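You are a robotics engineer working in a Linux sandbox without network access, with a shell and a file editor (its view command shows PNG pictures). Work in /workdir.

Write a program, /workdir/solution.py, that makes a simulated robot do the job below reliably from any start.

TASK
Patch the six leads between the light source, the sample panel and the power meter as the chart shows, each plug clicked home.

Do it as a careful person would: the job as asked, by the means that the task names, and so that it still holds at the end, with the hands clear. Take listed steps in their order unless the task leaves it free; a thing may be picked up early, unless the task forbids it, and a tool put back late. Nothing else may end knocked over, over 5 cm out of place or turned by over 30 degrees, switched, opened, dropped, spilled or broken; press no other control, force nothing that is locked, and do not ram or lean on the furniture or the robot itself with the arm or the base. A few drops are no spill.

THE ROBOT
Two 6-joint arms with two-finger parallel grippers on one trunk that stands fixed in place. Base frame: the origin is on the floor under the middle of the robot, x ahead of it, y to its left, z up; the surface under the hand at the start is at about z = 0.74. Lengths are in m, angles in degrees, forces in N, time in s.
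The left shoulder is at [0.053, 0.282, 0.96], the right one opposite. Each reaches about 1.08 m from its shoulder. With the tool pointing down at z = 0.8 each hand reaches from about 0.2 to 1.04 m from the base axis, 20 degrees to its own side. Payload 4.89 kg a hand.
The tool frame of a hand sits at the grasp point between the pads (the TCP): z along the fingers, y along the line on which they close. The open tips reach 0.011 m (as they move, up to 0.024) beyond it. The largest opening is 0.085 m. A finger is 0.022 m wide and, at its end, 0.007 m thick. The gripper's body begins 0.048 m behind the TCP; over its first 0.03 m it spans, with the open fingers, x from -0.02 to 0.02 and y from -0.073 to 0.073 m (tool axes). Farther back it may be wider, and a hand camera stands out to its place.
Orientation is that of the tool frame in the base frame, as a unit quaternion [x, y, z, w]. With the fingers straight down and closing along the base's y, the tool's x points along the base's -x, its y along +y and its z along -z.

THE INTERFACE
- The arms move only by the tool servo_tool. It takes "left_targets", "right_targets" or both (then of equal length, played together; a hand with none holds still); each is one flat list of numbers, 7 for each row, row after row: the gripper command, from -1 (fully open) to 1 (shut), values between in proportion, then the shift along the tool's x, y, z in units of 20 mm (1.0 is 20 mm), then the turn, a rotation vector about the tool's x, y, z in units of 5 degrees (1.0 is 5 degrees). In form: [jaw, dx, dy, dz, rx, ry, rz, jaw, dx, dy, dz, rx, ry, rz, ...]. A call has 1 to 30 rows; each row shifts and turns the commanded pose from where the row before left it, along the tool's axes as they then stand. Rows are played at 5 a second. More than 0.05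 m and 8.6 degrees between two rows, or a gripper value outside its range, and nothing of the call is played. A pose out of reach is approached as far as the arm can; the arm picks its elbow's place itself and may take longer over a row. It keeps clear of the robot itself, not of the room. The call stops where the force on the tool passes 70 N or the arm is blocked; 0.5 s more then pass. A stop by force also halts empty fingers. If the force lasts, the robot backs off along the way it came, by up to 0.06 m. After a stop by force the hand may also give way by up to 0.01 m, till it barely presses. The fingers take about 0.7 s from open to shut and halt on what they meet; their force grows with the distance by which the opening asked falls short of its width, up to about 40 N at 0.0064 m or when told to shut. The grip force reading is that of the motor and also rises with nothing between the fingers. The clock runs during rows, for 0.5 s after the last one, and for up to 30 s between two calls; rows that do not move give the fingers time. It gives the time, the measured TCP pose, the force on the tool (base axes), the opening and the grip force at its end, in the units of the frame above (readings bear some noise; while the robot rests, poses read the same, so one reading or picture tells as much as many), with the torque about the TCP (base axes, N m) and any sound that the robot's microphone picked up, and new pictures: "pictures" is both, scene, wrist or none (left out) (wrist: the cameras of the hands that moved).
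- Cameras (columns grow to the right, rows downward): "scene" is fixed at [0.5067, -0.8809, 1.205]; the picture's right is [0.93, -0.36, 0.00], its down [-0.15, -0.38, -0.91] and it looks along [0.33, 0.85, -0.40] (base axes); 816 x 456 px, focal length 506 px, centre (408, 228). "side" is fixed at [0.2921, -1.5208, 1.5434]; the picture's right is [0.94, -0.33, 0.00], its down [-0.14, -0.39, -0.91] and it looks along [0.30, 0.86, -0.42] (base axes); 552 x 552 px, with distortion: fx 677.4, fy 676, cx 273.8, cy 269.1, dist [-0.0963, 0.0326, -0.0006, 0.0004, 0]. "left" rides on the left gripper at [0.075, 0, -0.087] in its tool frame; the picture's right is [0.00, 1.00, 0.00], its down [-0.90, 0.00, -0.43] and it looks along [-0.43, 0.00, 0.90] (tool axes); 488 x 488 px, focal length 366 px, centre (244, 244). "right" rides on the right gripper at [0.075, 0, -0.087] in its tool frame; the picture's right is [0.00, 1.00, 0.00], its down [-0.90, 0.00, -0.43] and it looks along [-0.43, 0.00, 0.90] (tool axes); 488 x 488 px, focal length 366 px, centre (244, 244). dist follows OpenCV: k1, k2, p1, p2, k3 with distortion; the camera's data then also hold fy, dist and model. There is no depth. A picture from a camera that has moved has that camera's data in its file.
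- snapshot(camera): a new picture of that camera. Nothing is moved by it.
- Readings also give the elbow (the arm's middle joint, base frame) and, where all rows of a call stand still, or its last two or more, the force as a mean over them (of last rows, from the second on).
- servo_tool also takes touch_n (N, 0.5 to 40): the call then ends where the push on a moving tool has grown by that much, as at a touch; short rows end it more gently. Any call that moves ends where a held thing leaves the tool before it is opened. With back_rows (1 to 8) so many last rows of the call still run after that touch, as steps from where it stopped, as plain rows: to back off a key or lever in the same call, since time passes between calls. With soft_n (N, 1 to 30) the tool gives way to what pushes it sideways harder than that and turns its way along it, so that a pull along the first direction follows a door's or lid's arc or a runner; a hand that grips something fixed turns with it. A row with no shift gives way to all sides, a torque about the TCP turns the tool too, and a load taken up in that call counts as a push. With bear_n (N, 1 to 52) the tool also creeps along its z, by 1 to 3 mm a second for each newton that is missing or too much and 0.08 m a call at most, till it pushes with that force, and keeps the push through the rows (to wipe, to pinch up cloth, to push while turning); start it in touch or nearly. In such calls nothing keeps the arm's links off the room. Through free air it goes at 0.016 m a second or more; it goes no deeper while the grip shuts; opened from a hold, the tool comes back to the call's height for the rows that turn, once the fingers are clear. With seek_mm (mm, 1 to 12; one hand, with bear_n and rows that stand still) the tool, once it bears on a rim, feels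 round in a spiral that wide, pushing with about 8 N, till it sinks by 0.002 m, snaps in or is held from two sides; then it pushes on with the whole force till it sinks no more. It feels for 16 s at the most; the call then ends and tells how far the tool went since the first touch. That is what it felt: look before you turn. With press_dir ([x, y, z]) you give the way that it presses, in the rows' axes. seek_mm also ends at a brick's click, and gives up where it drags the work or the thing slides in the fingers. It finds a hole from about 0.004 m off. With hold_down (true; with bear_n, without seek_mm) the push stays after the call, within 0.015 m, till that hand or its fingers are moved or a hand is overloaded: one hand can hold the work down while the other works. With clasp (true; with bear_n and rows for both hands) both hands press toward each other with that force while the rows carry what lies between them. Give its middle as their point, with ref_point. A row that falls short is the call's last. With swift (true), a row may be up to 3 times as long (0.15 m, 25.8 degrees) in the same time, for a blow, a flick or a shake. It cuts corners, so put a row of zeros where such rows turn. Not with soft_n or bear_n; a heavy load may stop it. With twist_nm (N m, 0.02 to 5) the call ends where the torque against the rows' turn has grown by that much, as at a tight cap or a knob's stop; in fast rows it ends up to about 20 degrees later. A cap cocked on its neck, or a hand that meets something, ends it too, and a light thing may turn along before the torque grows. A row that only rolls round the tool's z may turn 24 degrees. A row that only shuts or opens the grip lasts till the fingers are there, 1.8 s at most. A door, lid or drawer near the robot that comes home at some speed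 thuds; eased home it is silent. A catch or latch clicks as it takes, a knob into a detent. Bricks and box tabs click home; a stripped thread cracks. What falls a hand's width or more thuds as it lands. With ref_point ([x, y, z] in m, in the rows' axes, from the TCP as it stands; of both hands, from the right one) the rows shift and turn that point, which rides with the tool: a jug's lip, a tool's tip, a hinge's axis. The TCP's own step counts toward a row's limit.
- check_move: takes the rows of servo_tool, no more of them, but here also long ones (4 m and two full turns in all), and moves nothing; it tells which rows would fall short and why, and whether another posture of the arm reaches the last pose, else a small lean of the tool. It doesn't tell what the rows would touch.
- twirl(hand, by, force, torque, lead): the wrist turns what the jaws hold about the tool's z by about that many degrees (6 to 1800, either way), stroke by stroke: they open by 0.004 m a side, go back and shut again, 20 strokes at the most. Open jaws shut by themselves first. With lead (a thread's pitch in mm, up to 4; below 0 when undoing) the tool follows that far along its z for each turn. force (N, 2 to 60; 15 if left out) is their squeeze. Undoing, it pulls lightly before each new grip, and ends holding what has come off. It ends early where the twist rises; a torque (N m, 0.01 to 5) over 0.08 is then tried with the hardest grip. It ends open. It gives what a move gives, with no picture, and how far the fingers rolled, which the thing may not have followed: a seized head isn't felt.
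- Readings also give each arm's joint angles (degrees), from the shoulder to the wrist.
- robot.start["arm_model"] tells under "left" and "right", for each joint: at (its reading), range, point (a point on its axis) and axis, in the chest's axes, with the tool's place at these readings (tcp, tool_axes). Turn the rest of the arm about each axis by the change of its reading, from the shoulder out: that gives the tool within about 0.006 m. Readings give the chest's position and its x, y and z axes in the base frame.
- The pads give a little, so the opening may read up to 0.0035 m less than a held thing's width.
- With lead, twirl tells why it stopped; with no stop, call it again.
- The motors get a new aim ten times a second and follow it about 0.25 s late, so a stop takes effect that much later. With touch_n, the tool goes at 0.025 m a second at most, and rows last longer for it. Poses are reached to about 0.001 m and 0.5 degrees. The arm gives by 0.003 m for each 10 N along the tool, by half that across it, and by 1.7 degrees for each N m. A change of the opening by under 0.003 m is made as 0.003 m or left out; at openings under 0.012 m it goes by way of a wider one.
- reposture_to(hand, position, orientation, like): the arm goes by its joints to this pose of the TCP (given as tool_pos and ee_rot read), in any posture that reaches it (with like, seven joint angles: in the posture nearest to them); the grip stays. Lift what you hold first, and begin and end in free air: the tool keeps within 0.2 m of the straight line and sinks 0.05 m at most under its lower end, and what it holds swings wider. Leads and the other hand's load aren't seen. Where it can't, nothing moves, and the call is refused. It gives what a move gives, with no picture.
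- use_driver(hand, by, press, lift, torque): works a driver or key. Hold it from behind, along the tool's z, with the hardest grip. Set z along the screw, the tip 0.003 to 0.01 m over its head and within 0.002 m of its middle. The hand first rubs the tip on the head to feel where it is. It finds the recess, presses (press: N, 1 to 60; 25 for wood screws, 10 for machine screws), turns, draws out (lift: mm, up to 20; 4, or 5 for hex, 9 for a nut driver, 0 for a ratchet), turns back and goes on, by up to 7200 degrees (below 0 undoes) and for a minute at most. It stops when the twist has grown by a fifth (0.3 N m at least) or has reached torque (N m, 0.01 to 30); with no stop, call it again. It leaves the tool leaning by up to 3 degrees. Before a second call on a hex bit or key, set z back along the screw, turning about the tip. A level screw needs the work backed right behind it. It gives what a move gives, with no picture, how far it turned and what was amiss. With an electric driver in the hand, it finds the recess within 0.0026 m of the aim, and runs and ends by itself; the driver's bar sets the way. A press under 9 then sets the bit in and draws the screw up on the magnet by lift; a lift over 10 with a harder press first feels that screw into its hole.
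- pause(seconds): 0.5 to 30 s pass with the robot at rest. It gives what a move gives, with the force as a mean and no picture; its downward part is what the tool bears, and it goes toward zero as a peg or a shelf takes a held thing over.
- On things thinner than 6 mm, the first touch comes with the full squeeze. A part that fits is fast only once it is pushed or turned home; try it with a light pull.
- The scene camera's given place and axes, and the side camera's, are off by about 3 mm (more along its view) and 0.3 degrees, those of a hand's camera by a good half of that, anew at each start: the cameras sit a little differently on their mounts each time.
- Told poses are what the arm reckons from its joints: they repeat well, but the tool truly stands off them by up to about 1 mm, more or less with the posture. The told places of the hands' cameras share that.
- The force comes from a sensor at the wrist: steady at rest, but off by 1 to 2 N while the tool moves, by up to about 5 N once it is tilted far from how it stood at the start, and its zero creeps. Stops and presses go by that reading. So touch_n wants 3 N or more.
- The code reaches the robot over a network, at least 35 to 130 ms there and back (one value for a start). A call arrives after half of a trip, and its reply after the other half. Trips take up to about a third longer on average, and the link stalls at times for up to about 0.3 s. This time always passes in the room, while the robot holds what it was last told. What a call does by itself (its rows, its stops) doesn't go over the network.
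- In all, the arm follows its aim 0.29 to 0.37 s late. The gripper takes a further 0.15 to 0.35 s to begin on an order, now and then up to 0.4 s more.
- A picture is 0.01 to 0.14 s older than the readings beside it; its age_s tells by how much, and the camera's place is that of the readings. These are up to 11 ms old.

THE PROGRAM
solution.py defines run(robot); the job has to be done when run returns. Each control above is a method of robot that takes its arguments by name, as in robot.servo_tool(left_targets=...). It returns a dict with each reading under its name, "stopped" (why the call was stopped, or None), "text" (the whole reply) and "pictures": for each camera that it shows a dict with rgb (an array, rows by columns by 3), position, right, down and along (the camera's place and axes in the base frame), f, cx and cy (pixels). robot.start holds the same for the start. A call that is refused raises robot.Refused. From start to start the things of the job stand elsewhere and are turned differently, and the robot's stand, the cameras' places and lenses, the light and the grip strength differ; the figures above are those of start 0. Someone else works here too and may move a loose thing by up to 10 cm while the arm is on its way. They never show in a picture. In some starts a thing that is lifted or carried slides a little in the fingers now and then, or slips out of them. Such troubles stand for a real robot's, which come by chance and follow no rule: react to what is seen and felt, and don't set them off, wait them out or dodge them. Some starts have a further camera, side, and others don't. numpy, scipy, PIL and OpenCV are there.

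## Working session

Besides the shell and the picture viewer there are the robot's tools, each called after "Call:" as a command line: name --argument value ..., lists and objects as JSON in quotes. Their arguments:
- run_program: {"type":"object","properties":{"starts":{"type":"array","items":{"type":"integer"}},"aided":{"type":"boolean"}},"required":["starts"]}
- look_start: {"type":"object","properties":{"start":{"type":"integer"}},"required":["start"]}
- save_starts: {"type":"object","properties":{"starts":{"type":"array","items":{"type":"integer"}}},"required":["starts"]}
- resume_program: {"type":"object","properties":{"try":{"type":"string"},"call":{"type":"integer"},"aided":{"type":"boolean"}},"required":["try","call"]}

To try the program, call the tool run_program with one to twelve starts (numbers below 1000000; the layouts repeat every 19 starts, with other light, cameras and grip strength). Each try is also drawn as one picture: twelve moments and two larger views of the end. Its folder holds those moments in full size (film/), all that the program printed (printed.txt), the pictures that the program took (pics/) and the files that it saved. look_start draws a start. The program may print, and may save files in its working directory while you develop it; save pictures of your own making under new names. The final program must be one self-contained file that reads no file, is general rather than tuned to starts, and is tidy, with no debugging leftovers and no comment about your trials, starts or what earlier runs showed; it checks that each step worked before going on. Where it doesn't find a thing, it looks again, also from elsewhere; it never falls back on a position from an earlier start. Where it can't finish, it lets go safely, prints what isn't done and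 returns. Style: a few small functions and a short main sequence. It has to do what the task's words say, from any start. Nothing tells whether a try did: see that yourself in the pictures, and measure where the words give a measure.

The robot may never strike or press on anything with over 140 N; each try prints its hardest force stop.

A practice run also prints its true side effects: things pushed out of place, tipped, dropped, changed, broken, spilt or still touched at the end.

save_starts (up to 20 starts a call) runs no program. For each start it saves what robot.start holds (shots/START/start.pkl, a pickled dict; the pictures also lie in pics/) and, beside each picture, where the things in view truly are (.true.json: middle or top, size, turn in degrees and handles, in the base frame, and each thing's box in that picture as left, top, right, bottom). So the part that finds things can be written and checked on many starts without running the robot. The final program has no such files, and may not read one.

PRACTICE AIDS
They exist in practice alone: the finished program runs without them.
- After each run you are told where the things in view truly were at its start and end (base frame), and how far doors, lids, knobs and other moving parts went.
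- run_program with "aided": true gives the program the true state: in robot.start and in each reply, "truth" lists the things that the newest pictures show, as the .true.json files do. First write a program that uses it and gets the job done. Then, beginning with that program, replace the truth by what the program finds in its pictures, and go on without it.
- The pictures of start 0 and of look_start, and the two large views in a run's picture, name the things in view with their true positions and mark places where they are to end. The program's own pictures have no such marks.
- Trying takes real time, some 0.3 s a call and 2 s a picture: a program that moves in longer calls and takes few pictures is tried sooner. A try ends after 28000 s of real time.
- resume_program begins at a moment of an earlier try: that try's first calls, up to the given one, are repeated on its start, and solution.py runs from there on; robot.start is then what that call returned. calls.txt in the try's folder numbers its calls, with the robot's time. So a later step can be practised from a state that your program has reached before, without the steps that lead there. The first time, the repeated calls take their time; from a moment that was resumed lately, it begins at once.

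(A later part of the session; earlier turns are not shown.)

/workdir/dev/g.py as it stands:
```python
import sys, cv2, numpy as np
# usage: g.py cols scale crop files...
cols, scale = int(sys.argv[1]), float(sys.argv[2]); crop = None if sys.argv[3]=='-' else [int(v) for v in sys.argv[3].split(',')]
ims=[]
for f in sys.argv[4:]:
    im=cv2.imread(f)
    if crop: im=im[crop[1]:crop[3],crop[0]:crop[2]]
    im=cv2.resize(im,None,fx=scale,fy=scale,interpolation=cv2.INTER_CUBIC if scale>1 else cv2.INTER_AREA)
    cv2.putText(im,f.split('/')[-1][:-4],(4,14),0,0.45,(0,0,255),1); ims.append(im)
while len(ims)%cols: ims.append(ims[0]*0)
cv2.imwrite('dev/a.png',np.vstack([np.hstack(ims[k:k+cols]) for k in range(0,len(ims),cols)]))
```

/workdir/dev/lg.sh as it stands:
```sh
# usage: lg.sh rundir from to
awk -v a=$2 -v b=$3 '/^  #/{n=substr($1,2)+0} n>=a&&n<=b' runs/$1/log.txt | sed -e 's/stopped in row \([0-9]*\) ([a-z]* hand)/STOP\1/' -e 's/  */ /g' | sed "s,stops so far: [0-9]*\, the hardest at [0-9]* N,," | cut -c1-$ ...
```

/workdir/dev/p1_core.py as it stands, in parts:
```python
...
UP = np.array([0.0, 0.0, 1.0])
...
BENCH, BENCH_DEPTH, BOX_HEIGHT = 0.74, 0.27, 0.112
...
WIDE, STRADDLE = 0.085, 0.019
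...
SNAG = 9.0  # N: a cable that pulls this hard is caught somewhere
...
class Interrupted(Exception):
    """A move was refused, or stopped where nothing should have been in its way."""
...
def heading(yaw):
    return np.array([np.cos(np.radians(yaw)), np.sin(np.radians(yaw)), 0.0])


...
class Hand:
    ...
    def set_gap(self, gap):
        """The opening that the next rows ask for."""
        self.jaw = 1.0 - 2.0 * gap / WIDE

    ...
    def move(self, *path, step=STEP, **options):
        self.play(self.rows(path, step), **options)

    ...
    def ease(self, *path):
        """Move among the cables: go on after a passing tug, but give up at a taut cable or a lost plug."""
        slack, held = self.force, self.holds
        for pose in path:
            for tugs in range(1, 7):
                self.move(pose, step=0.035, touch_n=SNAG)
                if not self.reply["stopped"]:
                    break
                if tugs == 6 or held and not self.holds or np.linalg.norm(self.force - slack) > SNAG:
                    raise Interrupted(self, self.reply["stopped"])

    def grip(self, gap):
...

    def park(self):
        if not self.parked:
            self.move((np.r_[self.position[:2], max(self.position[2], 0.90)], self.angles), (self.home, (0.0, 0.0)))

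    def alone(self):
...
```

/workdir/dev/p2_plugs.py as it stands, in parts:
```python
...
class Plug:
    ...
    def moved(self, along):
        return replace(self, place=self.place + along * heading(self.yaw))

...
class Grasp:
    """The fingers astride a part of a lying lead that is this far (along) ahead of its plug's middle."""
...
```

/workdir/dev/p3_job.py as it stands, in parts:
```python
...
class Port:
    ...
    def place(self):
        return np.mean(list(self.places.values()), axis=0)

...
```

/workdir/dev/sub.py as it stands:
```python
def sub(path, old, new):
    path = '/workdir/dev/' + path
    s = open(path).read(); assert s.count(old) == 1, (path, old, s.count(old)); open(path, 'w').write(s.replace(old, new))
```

```bash
cd /workdir; sed -n 300,570p dev/p3_job.py; cat dev/devlog.py; cat dev/dbg_tail.py; cat dev/build.sh
```

```text
    LOGV(f"fish{grasp.part.place[:2].round(2)}{grasp.part.yaw}")  #DEV
    station.tried.append(grasp)
    hand.alone().move(grasp.pose(0.2))
    if take_hanging(hand, grasp) if grasp.lean else take(hand, grasp, 0.0):
        top, angles = np.array([station.face - 0.13, hand.position[1], BENCH + 0.33]), (grasp.yaw, 0.0)
        with suppress(Interrupted):
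            hand.ease((hand.position + 0.02 * UP, hand.angles), (top, angles))
        hand.ease((top + [0.0, 0.2 * np.sign(station.middle - top[1]), -0.29], angles))
    let_go(hand, station)


def pass_over(giver, station, plug):
    """Pass a plug that lies on its side to the other hand, the two at right angles; the new hold, which is flat, or None."""
    def pose(hand, back=0.0):
        angles = (0.0, holds[hand].lean, -45.0 * hand.side)
        return meeting - frame(*angles) @ (holds[hand].middle + back * UP), angles

    taker, plug = giver.other, close_look(giver.alone(), station, plug, by_front(plug))[0]
    if not plug or not station.fitted(giver, by_front(plug), (), 0.0):
        return None
    if not (take(giver, by_front(plug), 0.003) and lies_on_side(giver)):
        return let_go(giver, station)
    meeting = np.array([station.face - 0.17, np.clip(plug.place[1], -0.15, 0.1), BENCH + 0.13])
    holds = {giver: Hold.at(plug, giver.position, giver.angles), taker: Hold.at(plug, *by_housing(plug.moved(-0.007)).pose(0.0025))}
    giver.ease(lifted(giver, station), pose(giver))
    taker.set_gap(0.028)
    taker.move(pose(taker, 0.12), pose(taker, 0.03))
    taker.move(pose(taker), touch_n=4)
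    if not taker.reply["stopped"]:
        taker.grip(0.0)
    LOGV("passed", round(taker.gap * 1000, 1))  #DEV
    keeper = taker if taker.holds and taker.gap > PLUG_HEIGHT - 0.001 else giver
    keeper.other.grip(STRADDLE)
    keeper.other.move(pose(keeper.other, 0.08))
    keeper.alone().ease(holds[keeper].pose(meeting + PLUG_TIP * heading(0.0), 0.0))
    return holds[taker] if lies_flat(taker) else put_back(keeper, station)


# ---------------------------------------------------------------- plugging in

def press_home(hand, station, port):
    """Push a plug that sticks in its socket the rest of the way, with the fingers behind its housing."""
    behind = port.ahead(hand, 0.056) - 0.003 * UP - frame(port.yaw, LEAN) @ [0.0, 0.0, FINGERTIP]
    hand.set_gap(STRADDLE)
    hand.move((behind + 0.07 * UP, (port.yaw, LEAN)), (behind + 0.02 * UP, (port.yaw, LEAN)))
    hand.move((behind, (port.yaw, LEAN)), touch_n=6)
    hand.grip(0.009)
    hand.shift(0.032 * heading(port.yaw), step=0.002, touch_n=40)
    hand.shift(-(0.003 if hand.reply["stopped"] else 0.018) * heading(port.yaw))
    port.clicked = port.clicked or "snap" in hand.heard
    let_go(hand, station)


def push_in(hand, hold, port, seek):
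    """Feed the held plug into the socket and push, harder each time, till it latches; how deep its tip is then."""
    def tip():
        return hand.position + hand.axes @ hold.point(PLUG_TIP)

    def depth():
        return (tip() - port.ahead(hand, 0.0)) @ forward

    forward = heading(port.yaw)
    hand.move(*(hold.pose(port.ahead(hand, distance), port.yaw) for distance in (0.013, -0.007)), step=0.003, touch_n=12)
    LOGV("fed", round(depth() * 1000, 1))  #DEV
    if -0.004 < depth() < 0.003:
        hand.play([[0.0] * 6] * 3, bear_n=10, seek_mm=seek, press_dir=(forward @ hand.axes).tolist())
        LOGV("sought", round(depth() * 1000, 1))  #DEV
    for goal in (0.017, 0.0215, 0.026):
        if depth() < 0.002 or "snap" in hand.heard:
            break
        hand.move(hold.pose(tip() + (goal - depth()) * forward, port.yaw), step=0.003, touch_n=40)
        LOGV("pushed", port.name, hand.heard, round(depth() * 1000, 1))  #DEV
        if not hand.reply["stopped"]:
            hand.shift((depth() - goal) * forward)
    return depth()


def insert(hand, station, hold, port):
    """Carry the held plug to its port and click it home; lay it down again if it won't go in."""
    waiting = port.ahead(hand, 0.03) + 0.02 * UP
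    path = [lifted(hand, station), hold.pose(waiting - 0.025 * heading(port.yaw) + 0.02 * UP, port.yaw)]
    for seek in (4, 7):
        hand.ease(*path, hold.pose(waiting, port.yaw))
        seen = measure_hold(hand, hand.look(), port.colour, hold)
        if not seen or not seen.fit_to_insert():
            break
        hold, hand.heard = seen, ""
        port.filled = push_in(hand, hold, port, seek) > 0.007 or "snap" in hand.heard
        if port.filled:
            port.clicked = "snap" in hand.heard
            let_go(hand, station)
            if not port.clicked:
                LOGV("press home")  #DEV
                press_home(hand, station, port)
            return
        path = [(hand.position - 0.025 * heading(port.yaw), hand.angles)]
    lying = Plug(port.colour, np.r_[hand.position[:2], BENCH + PLUG_HEIGHT / 2], port.yaw)
    lay_down(hand, station, hold, station.free_spot(lying, hand))


def inspect(hands, station):
    """Look at the seated plugs: press home one that stands out, and count a port as open if its plug is gone."""
    for box in (station.ports[:3], station.ports[3:6], station.ports[6:9], station.ports[9:]):
        hand = max(hands, key=lambda hand: hand.side * (box[1].place[1] + 0.07)).alone()
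        hand.set_gap(WIDE)
        view = hand.look((box[1].ahead(hand, 0.07) + 0.12 * UP, (0.0, 25.0)))
        maps = colour_maps(view.rgb)
        for port in box:
            top = Plug(port.colour, port.ahead(hand, 0.0) + UP * PLUG_HEIGHT / 2, port.yaw)
            front, body = (map_coordinates(maps[port.colour], view.pixels(top.points(np.arange(*span), [-3, 0, 3])).T[::-1], order=1).mean()
                           for span in ((-7, -3), (-27, -11)))
            LOGV("inspect", port.name, round(front, 2), round(body, 2))  #DEV
            if body < 0.3:
                port.filled = port.clicked = False
            elif front < 0.3 or not port.clicked:
                port.filled, hand.heard = True, ""
                press_home(hand, station, port)


# ---------------------------------------------------------------- the job

def serves(hand, port):
    return hand.reaches(port.place + [-0.02, 0.0, 0.03], (port.yaw, LEAN))


def urgency(station, plug):
    """How soon a plug should be dealt with.

    First comes one that was just moved, then those at the bench's edge and beside the boxes, then the mate of a seated
    one, then lead by lead from the front, since the loop of a lead sweeps over what lies before it. Of a lead's two plugs
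    the one that lies further back goes first, so that its cable doesn't cross the other.
    """
    clearance, last = station.face - plug.place[0], station.last
    behind = sum(np.sign((mate.place - plug.place) @ heading(plug.yaw)) for mate in station.mates(plug))
    return (0.9 * bool(last and last.colour == plug.colour and last.distance(plug) < 0.03)
            + 0.8 * (plug.moved(-0.09).place[0] < station.edge) + (clearance < 0.09) * (1.0 - 9 * clearance)
            + 0.3 * (len(station.open_ports(plug.colour)) == 1) + clearance + 0.06 * behind
            - 0.1 * max(station.tries(plug.colour) - 6, 0))


def bother(station, plug, port, hands):
    """What speaks against this port for the plug: plugs that lie under it, and a mate that must cross over or change hands."""
    cost = 0.25 * sum(other.place[0] > station.face - 0.1 and abs(other.place[1] - port.place[1]) < 0.04 for other in station.others(plug))
    for mate, rest in zip(station.mates(plug), [rest for rest in station.open_ports(plug.colour) if rest is not port]):
        cost += 0.04 * ((plug.place[1] > mate.place[1]) != (port.place[1] > rest.place[1]))
        cost += 0.08 * (not any(hand.reaches(*by_housing(mate).pose(HOVER)) and serves(hand, rest) for hand in hands))
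    return cost


def choose(station, hands):
    """The next hand, plug, port and grasp, or None."""
    options = []
    for plug in station.plugs:
        grasps = max(station.maps, key=lambda bench: bench.match(plug)).grasps(plug)
        for hand in hands:
            grasp = station.best_grasp(hand, grasps, station.others(plug), spare=0.007)
            for port in station.open_ports(plug.colour) if grasp else ():
                cost = 0.1 * grasp.cost + 0.08 * bool(grasp.along or not serves(hand, port)) - 0.02 * hand.side * plug.place[1]
                options.append((cost + bother(station, plug, port, hands) - urgency(station, plug), hand, plug, port, grasp))
    return min(options, key=lambda option: option[0])[1:] if options else None


def choose_cable(station, hands, only_hanging):
    """A hand and a grasp on the cable of a lead that has a plug out of sight, or None."""
    for colour in HUES:
        ends = [end.place for end in station.plugs + [port for port in station.ports if port.filled] if end.colour == colour]
        parts = [(bench, part) for bench in station.maps for part in bench.stretches(colour)] if len(ends) < 2 else []
        grasps = [Grasp(replace(part, place=np.r_[station.edge + 0.012, part.place[1:]]), -0.3, 0.0, WIDE, 45.0)
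                  for _, part in parts if 0.0 < part.place[0] - station.edge < 0.02]
        if grasps or not only_hanging:
            grasps += [bench.pinch(part, -0.3, 2 * part.place[0] - sum(np.linalg.norm(part.place - end) for end in ends))
                       for bench, part in parts if station.edge + 0.02 < part.place[0] < station.face - 0.09]
        options = [(hand, grasp) for hand in hands for grasp in [station.best_grasp(hand, grasps, station.plugs, spare=0.03)] if grasp]
        if options:
            return min(options, key=lambda option: option[1].cost - 0.1 * option[0].side * option[1].part.place[1])
    return None


def deliver(hand, station, bench, plug, port):
    """Plug in the plug just taken, or lay it where it can be taken better; lay it down too if its cable catches."""
    hold, on_side = Hold.at(plug, hand.position, hand.angles), lies_on_side(hand)
    next_hand = hand if serves(hand.other if on_side else hand, port) else hand.other
    try:
        pull_clear(hand, station, bench, plug)
        if lies_flat(hand) and next_hand is hand:
            return insert(hand, station, hold, port)
        LOGV("relay")  #DEV
        lay_down(hand, station, hold, station.free_spot(plug, hand, next_hand, by_front if on_side else by_housing))
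    except Interrupted as trouble:
        LOGV("snag", trouble)  #DEV
        if not hand.holds:
            raise
        return lay_down(hand, station, hold, station.free_spot(plug, hand))
    hold = on_side and pass_over(next_hand, station, station.last)
    return hold and insert(next_hand.other, station, hold, port)


def work_on(station, hand, plug, port, grasp):
    """One step toward patching a port: free the plug, hand it on or plug it in."""
    LOGV("JOB", plug.colour, port.name, hand.name, round(grasp.along, 3), grasp.roll)  #DEV
    hand.alone()
    planned, bench, station.last = grasp, None, None
    if not grasp.on_cable:
        plug, bench = close_look(hand, station, plug, grasp)
        grasp = plug and station.best_grasp(hand, bench.grasps(plug), station.others(plug))
    station.tried.append(grasp or planned)
    if not grasp:
        return
    LOGV("grasp", round(grasp.along, 3), grasp.roll)  #DEV
    if grasp.along:
        slide(hand, station, plug, grasp, bench and bench.crossed(plug))
    elif take(hand, grasp, 0.0035) and PLUG_HEIGHT - 0.001 < hand.gap < PLUG_WIDTH + 0.003:
        deliver(hand, station, bench, plug, port)
    else:
        let_go(hand, station)


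def next_step(station, hands):
    """Look over the bench and do what is most pressing; whether there was anything to do."""
    station.survey(min(hands[::-1], key=lambda hand: hand.parked).alone())
    job = choose(station, hands)
    cable = choose_cable(station, hands, only_hanging=bool(job))
    if cable:
        fish(cable[0], station, cable[1])
    elif job:
        work_on(station, *job)
    return bool(cable or job)


def recover(hand, station):
    for _ in range(5):
        with suppress(Interrupted):
            return put_back(hand, station)
    raise Stuck(f"the {hand.name} hand is caught")


def patch_all(station, hands):
    """Work on the open ports for as long as a plug can be found and reached, and check the result."""
    checks = 0
    for _ in range(MOST_STEPS):
        try:
            if station.open_ports() and next_step(station, hands):
                continue
            inspect(hands, station)
            checks += 1
            if checks == 3 or not station.open_ports():
                return
        except Interrupted as trouble:
            LOGV("interrupted", trouble)  #DEV
            recover(trouble.hand, station)
            if trouble.hand.other.holds:
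                recover(trouble.hand.other.alone(), station)


def run(robot):
    hands, ports = [Hand(robot, "left"), Hand(robot, "right")], []
    hands[1].other, hands[0].other = hands
    try:
        ports = find_ports(hands)
        assign_colours(hands[1], ports)
        patch_all(Station(ports), hands)
    except (Stuck, Interrupted) as trouble:
        print("Stopped:", trouble)
    for hand in hands:
        with suppress(Interrupted):
            hand.set_gap(max(hand.gap, STRADDLE))
            hand.park()
    missing = [port.name for port in ports if not port.clicked] if ports else PORT_NAMES
    print("Not patched: " + ", ".join(missing) if missing else "All six leads are patched.")


np.set_printoptions(precision=4, suppress=True, linewidth=200)
_LOGFILE = open('log.txt', 'w')
def LOGV(*a):
    print(*a, file=_LOGFILE, flush=True)
def LOG(hand, n, options):
    r = hand.reply
    extra = [l for l in r['text'].split('\n') if not l.startswith(('left', 'right', 'chest', 't:'))]
    LOG.calls += 1
    LOGV(f"  #{LOG.calls} t={r['t']} {hand.name[0]} n={n} p={hand.position} a={hand.angles.round(1)} f={hand.force} g={hand.gap*1000:.1f}",
          {k: v for k, v in options.items() if k != 'press_dir'} or '', 'PIC' if r.get('pictures') else '',
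          ' | '.join(e.replace('the force on the tool changed by as much as was asked; the commanded pose now lies on the row\'s line, as far along as the tool got','TOUCH')[:260] for e in extra), r.get('heard') or '')
    if r.get('pictures') and r.get('truth'):
        import json; print(json.dumps([LOG.calls, r['truth']], default=lambda a: np.asarray(a).tolist()), file=_TRUTH, flush=True)
LOG.calls = 0
_TRUTH = open('truth.jsonl', 'w')



def run(robot):
    global lies_on_side
    hands = left, right = [Hand(robot, "left"), Hand(robot, "right")]
    hands[1].other, hands[0].other = hands
    ports = find_ports(hands)
    assign_colours(right, ports)
    station = Station(ports)

    def pick(hand, colour, key):
        station.survey(hand.alone())
        plug = min((p for p in station.plugs if p.colour == colour), key=key)
        plug, bench = close_look(hand, station, plug, by_housing(plug))
        take(hand, by_housing(plug), 0.0035)
        return plug, Hold.at(plug, hand.position, hand.angles)

    plug, hold = pick(left, "yellow", lambda p: -p.place[1])
    insert(left, station, hold, ports[0])
    plug, hold = pick(left, "yellow", lambda p: -p.place[1])
    out = np.array([station.edge - 0.07, plug.place[1] + 0.06, BENCH + 0.1])
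    left.ease(lifted(left, station), (out, left.angles), (out - 0.2 * UP, left.angles))
    left.grip(0.03)
    left.move((out - [0.02, 0, 0.12], left.angles), (out + 0.1 * UP, left.angles))
    plug, hold = pick(right, "blue", lambda p: -p.place[1])
    spot = station.free_spot(plug, right, left, by_front)
    lay_down(right, station, hold, spot)
    keep, lies_on_side = lies_on_side, lies_flat
    pass_over(left, station, spot)
    lies_on_side = keep
    robot.snapshot(camera="scene")
    for port in ports:
        if port.colour not in ("yellow", "blue"):
            port.filled = True
    LOGV("JOB", "none", "X", "x", 0, 0)
    for _ in range(9):
        try:
            station.ports = [p for p in ports if p.colour in ("yellow", "blue") ]
            for c in ("red", "green", "orange", "purple"):
                HUES_ALL.pop(c, None)
            if not station.open_ports() or not next_step(station, hands):
                break
        except Interrupted as trouble:
            LOGV("interrupted", trouble)
            recover(trouble.hand, station)
    print([(p.name, p.clicked) for p in station.ports])
HUES_ALL = HUES
cd /workdir && cat dev/p1_core.py dev/p2_plugs.py dev/p3_job.py dev/devlog.py > solution.py && python3 -c "compile(open('solution.py').read(),'s','exec')"
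```

```bash
cd /workdir; sh dev/lg.sh 021_start0 171 212 200
```

```text
 #171 t=444.4 l n=5 p=[ 0.6234 -0.0006 1.1105] a=[-0.1 -0.1 -0. ] f=[-0.3 -0.1 0.3] g=85.1 PIC 
survey b(0.698,-0.286,33,0.8) b(0.735,-0.151,1,0.6)
JOB yellow fish left 0.0 0.0
fish[0.67 0.23]-10
 #172 t=446.7 l n=6 p=[0.6667 0.2349 0.9626] a=[-9.8 0. -0.1] f=[ 0.1 -1. 0. ] g=85.1 
 #173 t=448.3 l n=5 p=[0.6673 0.2341 0.7839] a=[-10.3 0.2 0.2] f=[ 0. -0.4 0.7] g=19.1 
 #174 t=450.2 l n=1 p=[0.6662 0.2343 0.7645] a=[-9.9 0.1 -0.3] f=[-0.1 0. 0.8] g=19.1 {'touch_n': 4} STOP1: TOUCH 
touch 0.8
 #175 t=451.2 l n=1 p=[0.6663 0.2347 0.7643] a=[-9.8 -0.4 -0.2] f=[-0.1 -0.1 0.2] g=19.1 
 #176 t=452.6 l n=1 p=[0.6664 0.235 0.7643] a=[-9.8 -0.3 0.3] f=[ 0.2 -0.7 0.7] g=0.7 
gap 0.7
 #177 t=454.1 l n=1 p=[0.6662 0.2352 0.7846] a=[-9.8 -0.1 0.3] f=[-0.1 -0.8 -0.2] g=0.7 {'touch_n': 9.0} 
 #178 t=462.1 l n=9 p=[0.7286 0.2351 0.942 ] a=[-9.9 -0.4 -0.3] f=[ 3.7 -1.2 -4.8] g=0.7 {'touch_n': 9.0} STOP6: TOUCH 
 #179 t=463.5 l n=4 p=[0.7319 0.2354 0.9467] a=[-9.9 -0.4 -0.3] f=[ 5.7 -1.4 -7.5] g=0.7 {'touch_n': 9.0} STOP1: TOUCH 
 #180 t=474.7 l n=8 p=[0.7732 0.0369 0.7844] a=[-10.3 0.2 0.4] f=[1.1 3.7 0.5] g=1.2 {'touch_n': 9.0} 
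 #181 t=476.5 l n=1 p=[0.7733 0.0368 0.7846] a=[-10.3 0.3 0.3] f=[-0.2 -0.1 0.4] g=21.2 
 #182 t=479.1 l n=2 p=[0.772 0.0354 0.8344] a=[-10.3 0.3 0.3] f=[-0.1 0. 0. ] g=21.2 {'touch_n': 9.0} 
 #183 t=483.1 l n=3 p=[0.8015 0.0405 0.8988] a=[-9.9 -0.1 0.7] f=[ 0.5 4. -2.5] g=21.6 {'touch_n': 9.0} STOP3: TOUCH 
 #184 t=484.3 l n=1 p=[0.8054 0.0402 0.9067] a=[-10. -0. 0.5] f=[ 1.8 10.4 -7.4] g=22.3 {'touch_n': 9.0} 
 #185 t=486.6 l n=7 p=[0.7751 0.0304 0.9543] a=[-5.2 -1.8 -5.1] f=[ 9.8 19.7 -23.6] g=78.0 PIC  | STOP4: the force on the tool passed its limit at 108 N (the readings are from after the stop); the com
interrupted STOP4: the force on the tool passed its limit at 108 N (the readings are from after the stop); the commanded pose is now the measured one
 #186 t=488.5 l n=1 p=[0.7821 0.0427 0.9443] a=[-5.4 -1.1 -4.2] f=[-0.1 0.2 -0.2] g=84.9 {'touch_n': 9.0}  
 #187 t=490.1 l n=1 p=[0.7831 0.0463 0.9395] a=[-5.1 -1.3 -3.8] f=[ 3.6 8.6 -8.1] g=22.3  
 #188 t=491.7 l n=2 p=[0.7845 0.0523 0.9453] a=[-4.8 -1.7 -3.6] f=[ 3.4 7.9 -7.7] g=22.3 {'touch_n': 9.0}  | STOP1: TOUCH 
 #189 t=493.1 l n=2 p=[0.7852 0.0563 0.9489] a=[-4.5 -2. -3.3] f=[ 2.1 7.1 -7.4] g=22.1 {'touch_n': 9.0}  | STOP1: TOUCH 
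 #190 t=494.5 l n=2 p=[0.7856 0.0601 0.9519] a=[-4.3 -2.4 -3. ] f=[ 2.4 6.5 -7.4] g=22.1 {'touch_n': 9.0}  | STOP1: TOUCH 
 #191 t=495.9 l n=2 p=[0.7869 0.0605 0.9527] a=[-4.2 -2.6 -2.8] f=[ 2.9 5.1 -6.7] g=22.1 {'touch_n': 9.0}  | STOP1: TOUCH 
 #192 t=497.2 l n=2 p=[0.7866 0.0611 0.9533] a=[-4.4 -2.4 -3.1] f=[ 2.8 6. -7.6] g=22.1 {'touch_n': 9.0}  | STOP1: TOUCH 
 #193 t=498.6 l n=2 p=[0.7864 0.0606 0.954 ] a=[-4.3 -2.4 -3. ] f=[ 2.3 7.3 -8.2] g=22.1 {'touch_n': 9.0}  | STOP1: TOUCH 
 #194 t=500.5 l n=1 p=[0.791 0.0755 0.9358] a=[-4.5 -2.2 -3.1] f=[-0.7 0. 0.3] g=21.2 {'touch_n': 9.0}  
 #195 t=501.4 l n=1 p=[0.791 0.0755 0.936 ] a=[-4.5 -2.2 -3.1] f=[-0.5 0.1 0.5] g=21.2  
 #196 t=503.8 l n=2 p=[0.7919 0.0795 0.9668] a=[-4.4 -2.3 -3. ] f=[ 1.2 3.1 -5.1] g=21.6 {'touch_n': 9.0}  | STOP2: TOUCH 
 #197 t=505.2 l n=1 p=[0.7918 0.0802 0.9693] a=[-4.4 -2.4 -3. ] f=[ 2. 4.5 -7.7] g=22.1 {'touch_n': 9.0}  | STOP1: TOUCH 
 #198 t=507.1 l n=1 p=[0.7983 0.0913 0.9477] a=[-4.5 -2.2 -3.1] f=[-0.5 -0.1 0.1] g=21.2 {'touch_n': 9.0}  
 #199 t=507.9 l n=1 p=[0.7982 0.0913 0.9476] a=[-4.5 -2.2 -3.1] f=[-0.5 -0.3 0.3] g=21.2  
 #200 t=510.4 l n=2 p=[0.7987 0.095 0.9775] a=[-4.5 -2.3 -3.1] f=[ 0.6 2.6 -4.6] g=21.6 {'touch_n': 9.0}  | STOP2: TOUCH 
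 #201 t=511.8 l n=1 p=[0.7987 0.0958 0.9799] a=[-4.3 -2.8 -3.1] f=[ 2. 3.4 -6.9] g=21.6 {'touch_n': 9.0}  | STOP1: TOUCH 
 #202 t=513.1 l n=1 p=[0.799 0.0959 0.9807] a=[-4.6 -2.2 -3.3] f=[ 1.8 4.1 -8.4] g=21.6 {'touch_n': 9.0}  | STOP1: TOUCH 
 #203 t=515.0 l n=1 p=[0.8032 0.1061 0.9581] a=[-4.8 -1.9 -3.3] f=[-0.5 -0.5 0.8] g=21.2 {'touch_n': 9.0}  
 #204 t=515.9 l n=1 p=[0.8032 0.1059 0.9583] a=[-4.8 -1.9 -3.3] f=[-0.3 -0.4 0.7] g=21.2  
 #205 t=518.2 l n=2 p=[0.804 0.1091 0.9862] a=[-4.8 -2.2 -3.4] f=[ 0.6 2.2 -5. ] g=21.6 {'touch_n': 9.0}  | STOP2: TOUCH 
 #206 t=519.5 l n=1 p=[0.8041 0.11 0.9881] a=[-4.8 -2.2 -3.4] f=[ 1.8 3.7 -7.4] g=21.6 {'touch_n': 9.0}  | STOP1: TOUCH 
 #207 t=521.4 l n=1 p=[0.8099 0.1214 0.9647] a=[-4.8 -2. -3.3] f=[-0.5 -0.1 0.6] g=21.2 {'touch_n': 9.0}  
 #208 t=522.3 l n=1 p=[0.8099 0.1212 0.9649] a=[-4.8 -2. -3.3] f=[-0.3 0. 0.8] g=21.2  
 #209 t=524.6 l n=2 p=[0.8106 0.1236 0.9928] a=[-4.8 -2.2 -3.4] f=[ 0.5 1.2 -4.9] g=21.6 {'touch_n': 9.0}  | STOP2: TOUCH 
 #210 t=525.9 l n=1 p=[0.8105 0.1237 0.9949] a=[-4.8 -2.1 -3.5] f=[ 0.9 2.8 -8.5] g=21.6 {'touch_n': 9.0}  | STOP1: TOUCH 
```

```bash
cd /workdir; ls runs/021_start0 runs/021_start0/pics | tail -40; ls runs/021_start0/film
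```

```text
133_left.json
133_left.png
134_left.json
134_left.png
136_left.json
136_left.png
155_left.json
155_left.png
156_left.json
156_left.png
157_left.json
157_left.png
158_left.json
158_left.png
170_left.json
170_left.png
171_left.json
171_left.png
172_left.json
172_left.png
173_left.json
173_left.png
185_left.json
185_left.png
186_left.json
186_left.png
187_left.json
187_left.png
188_left.json
188_left.png
207_left.json
207_left.png
208_left.json
208_left.png
209_left.json
209_left.png
210_left.json
210_left.png
226_left.json
226_left.png
00_0s.png
01_24s.png
02_56s.png
03_79s.png
04_110s.png
05_145s.png
06_177s.png
07_220s.png
08_277s.png
09_344s.png
10_427s.png
11_526s.png
```

```bash
cd /workdir; python3 dev/g.py 2 1.0 - runs/021_start0/film/10_427s.png runs/021_start0/film/11_526s.png runs/021_start0/pics/210_left.png runs/021_start0/pics/226_left.png; ls runs/ | tail; ls runs/021_start0
```

```text
017_start50
017_start51
018_start0
019_start0
020_start0
020_start1
020_start4
021_start0
021_start1
021_start4
calls.txt
film
film.png
log.txt
pics
printed.txt
solution.py
truth.jsonlTraceback (most recent call last):
  File "/workdir/dev/g.py", line 11, in <module>
    cv2.imwrite('dev/a.png',np.vstack([np.hstack(ims[k:k+cols]) for k in range(0,len(ims),cols)]))
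                            ~~~~~~~~~^^^^^^^^^^^^^^^^^^^^^^^^^^^^^^^^^^^^^^^^^^^^^^^^^^^^^^^^^^^^
    return _nx.concatenate(arrs, 0, dtype=dtype, casting=casting)
           ~~~~~~~~~~~~~~~^^^^^^^^^^^^^^^^^^^^^^^^^^^^^^^^^^^^^^^
ValueError: all the input array dimensions except for the concatenation axis must match exactly, but along dimension 1, the array at index 0 has size 1280 and the array at index 1 has size 976
```

View /workdir/dev/a.png

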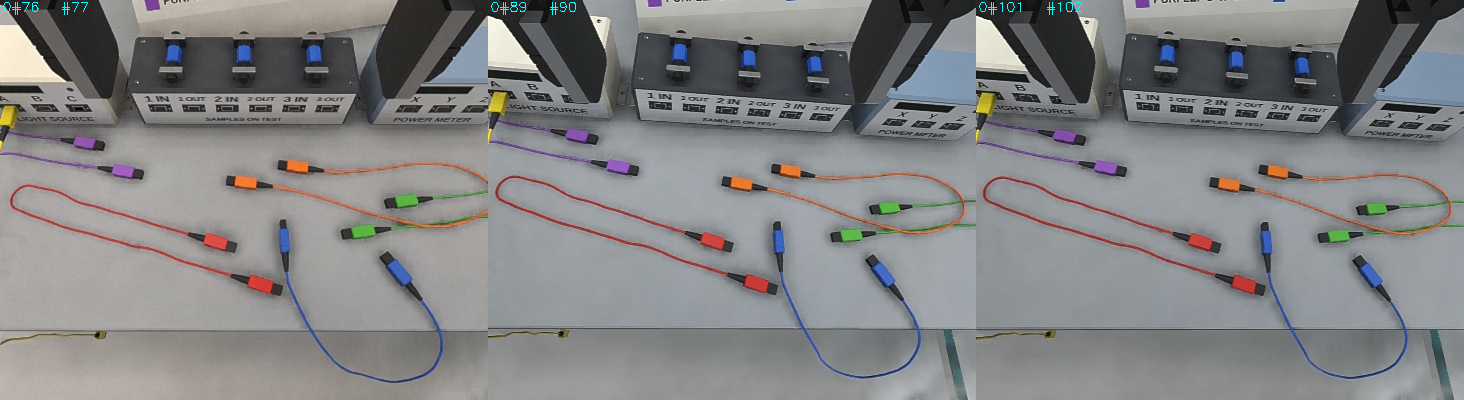

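```bash
cd /workdir; python3 - <<'E'
import cv2, numpy as np
fs=['film/10_427s.png','film/11_526s.png','pics/210_left.png','pics/226_left.png']
ims=[cv2.imread('runs/021_start0/'+f) for f in fs]
print([i.shape for i in ims])
top=np.hstack(ims[:2]); bot=np.hstack(ims[2:])
W=max(top.shape[1],bot.shape[1])
pad=lambda a:np.pad(a,((0,0),(0,W-a.shape[1]),(0,0)))
cv2.imwrite('dev/a.png',np.vstack([pad(top),pad(bot)]))
E
```

```text
[(400, 640, 3), (400, 640, 3), (488, 488, 3), (488, 488, 3)]
```

View /workdir/dev/a.png

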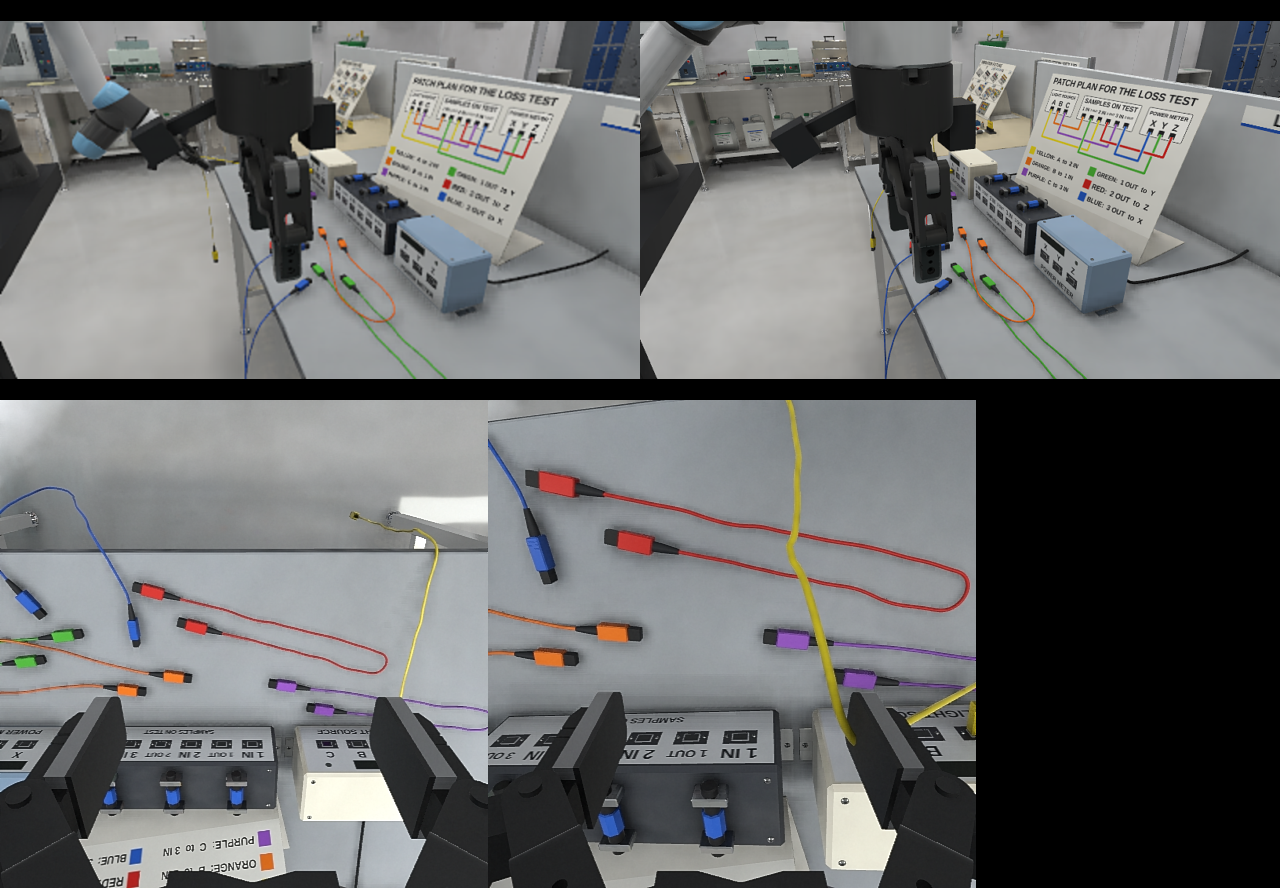

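```bash
cd /workdir/dev; python3 - <<'E'
from sub import sub
sub('p1_core.py','''                self.move(pose, step=0.035, touch_n=SNAG)
                if not self.reply["stopped"]:
                    break
                if tugs == 6 or held and not self.holds or np.linalg.norm(self.force - slack) > SNAG:
                    raise Interrupted(self, self.reply["stopped"])
''','''                self.move(pose, step=0.035, touch_n=SNAG)
                if tugs == 6 or held and not self.holds or np.linalg.norm(self.force - slack) > SNAG:
                    raise Interrupted(self, self.reply["stopped"] or "a cable pulls at the hand")
                if not self.reply["stopped"]:
                    break
''')
sub('p1_core.py','''    def park(self):
        if not self.parked:
            self.move((np.r_[self.position[:2], max(self.position[2], 0.90)], self.angles), (self.home, (0.0, 0.0)))
''','''    def park(self, **options):
        if not self.parked:
            self.move((np.r_[self.position[:2], max(self.position[2], 0.90)], self.angles), (self.home, (0.0, 0.0)), **options)
''')
sub('p3_job.py','''            hand.set_gap(max(hand.gap, STRADDLE))
            hand.park()
''','''            hand.set_gap(max(hand.gap, STRADDLE))
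            hand.park(touch_n=SNAG)
''')
sub('p3_job.py','''        top, angles = np.array([station.face - 0.13, hand.position[1], BENCH + 0.33]), (grasp.yaw, 0.0)
        with suppress(Interrupted):
            hand.ease((hand.position + 0.02 * UP, hand.angles), (top, angles))
        hand.ease((top + [0.0, 0.2 * np.sign(station.middle - top[1]), -0.29], angles))
''','''        top, inward = np.array([station.face - 0.13, hand.position[1], BENCH + 0.33]), np.sign(station.middle - hand.position[1])
        with suppress(Interrupted):
            hand.ease((hand.position + 0.02 * UP, hand.angles), (top, (grasp.yaw, 0.0)))
        hand.ease((top + [0.0, 0.2 * inward, -0.29], (grasp.yaw if abs(grasp.yaw) > 45 else -70.0 * inward, 0.0)))
''')
sub('p3_job.py','''        grasps = [Grasp(replace(part, place=np.r_[station.edge + 0.012, part.place[1:]]), -0.3, 0.0, WIDE, 45.0)
                  for _, part in parts if 0.0 < part.place[0] - station.edge < 0.02]
''','''        grasps = [Grasp(part.moved((station.edge + 0.012 - part.place[0]) / heading(part.yaw)[0]), -0.3, 0.0, WIDE, 45.0)
                  for _, part in parts if 0.01 < part.place[0] - station.edge < 0.03 and abs(part.yaw) < 65]
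''')
E
cd ..; mkdir -p dev/v6; cp dev/p1_core.py dev/p2_plugs.py dev/p3_job.py dev/v6/; sh dev/build.sh
```

```text
(no output)
```

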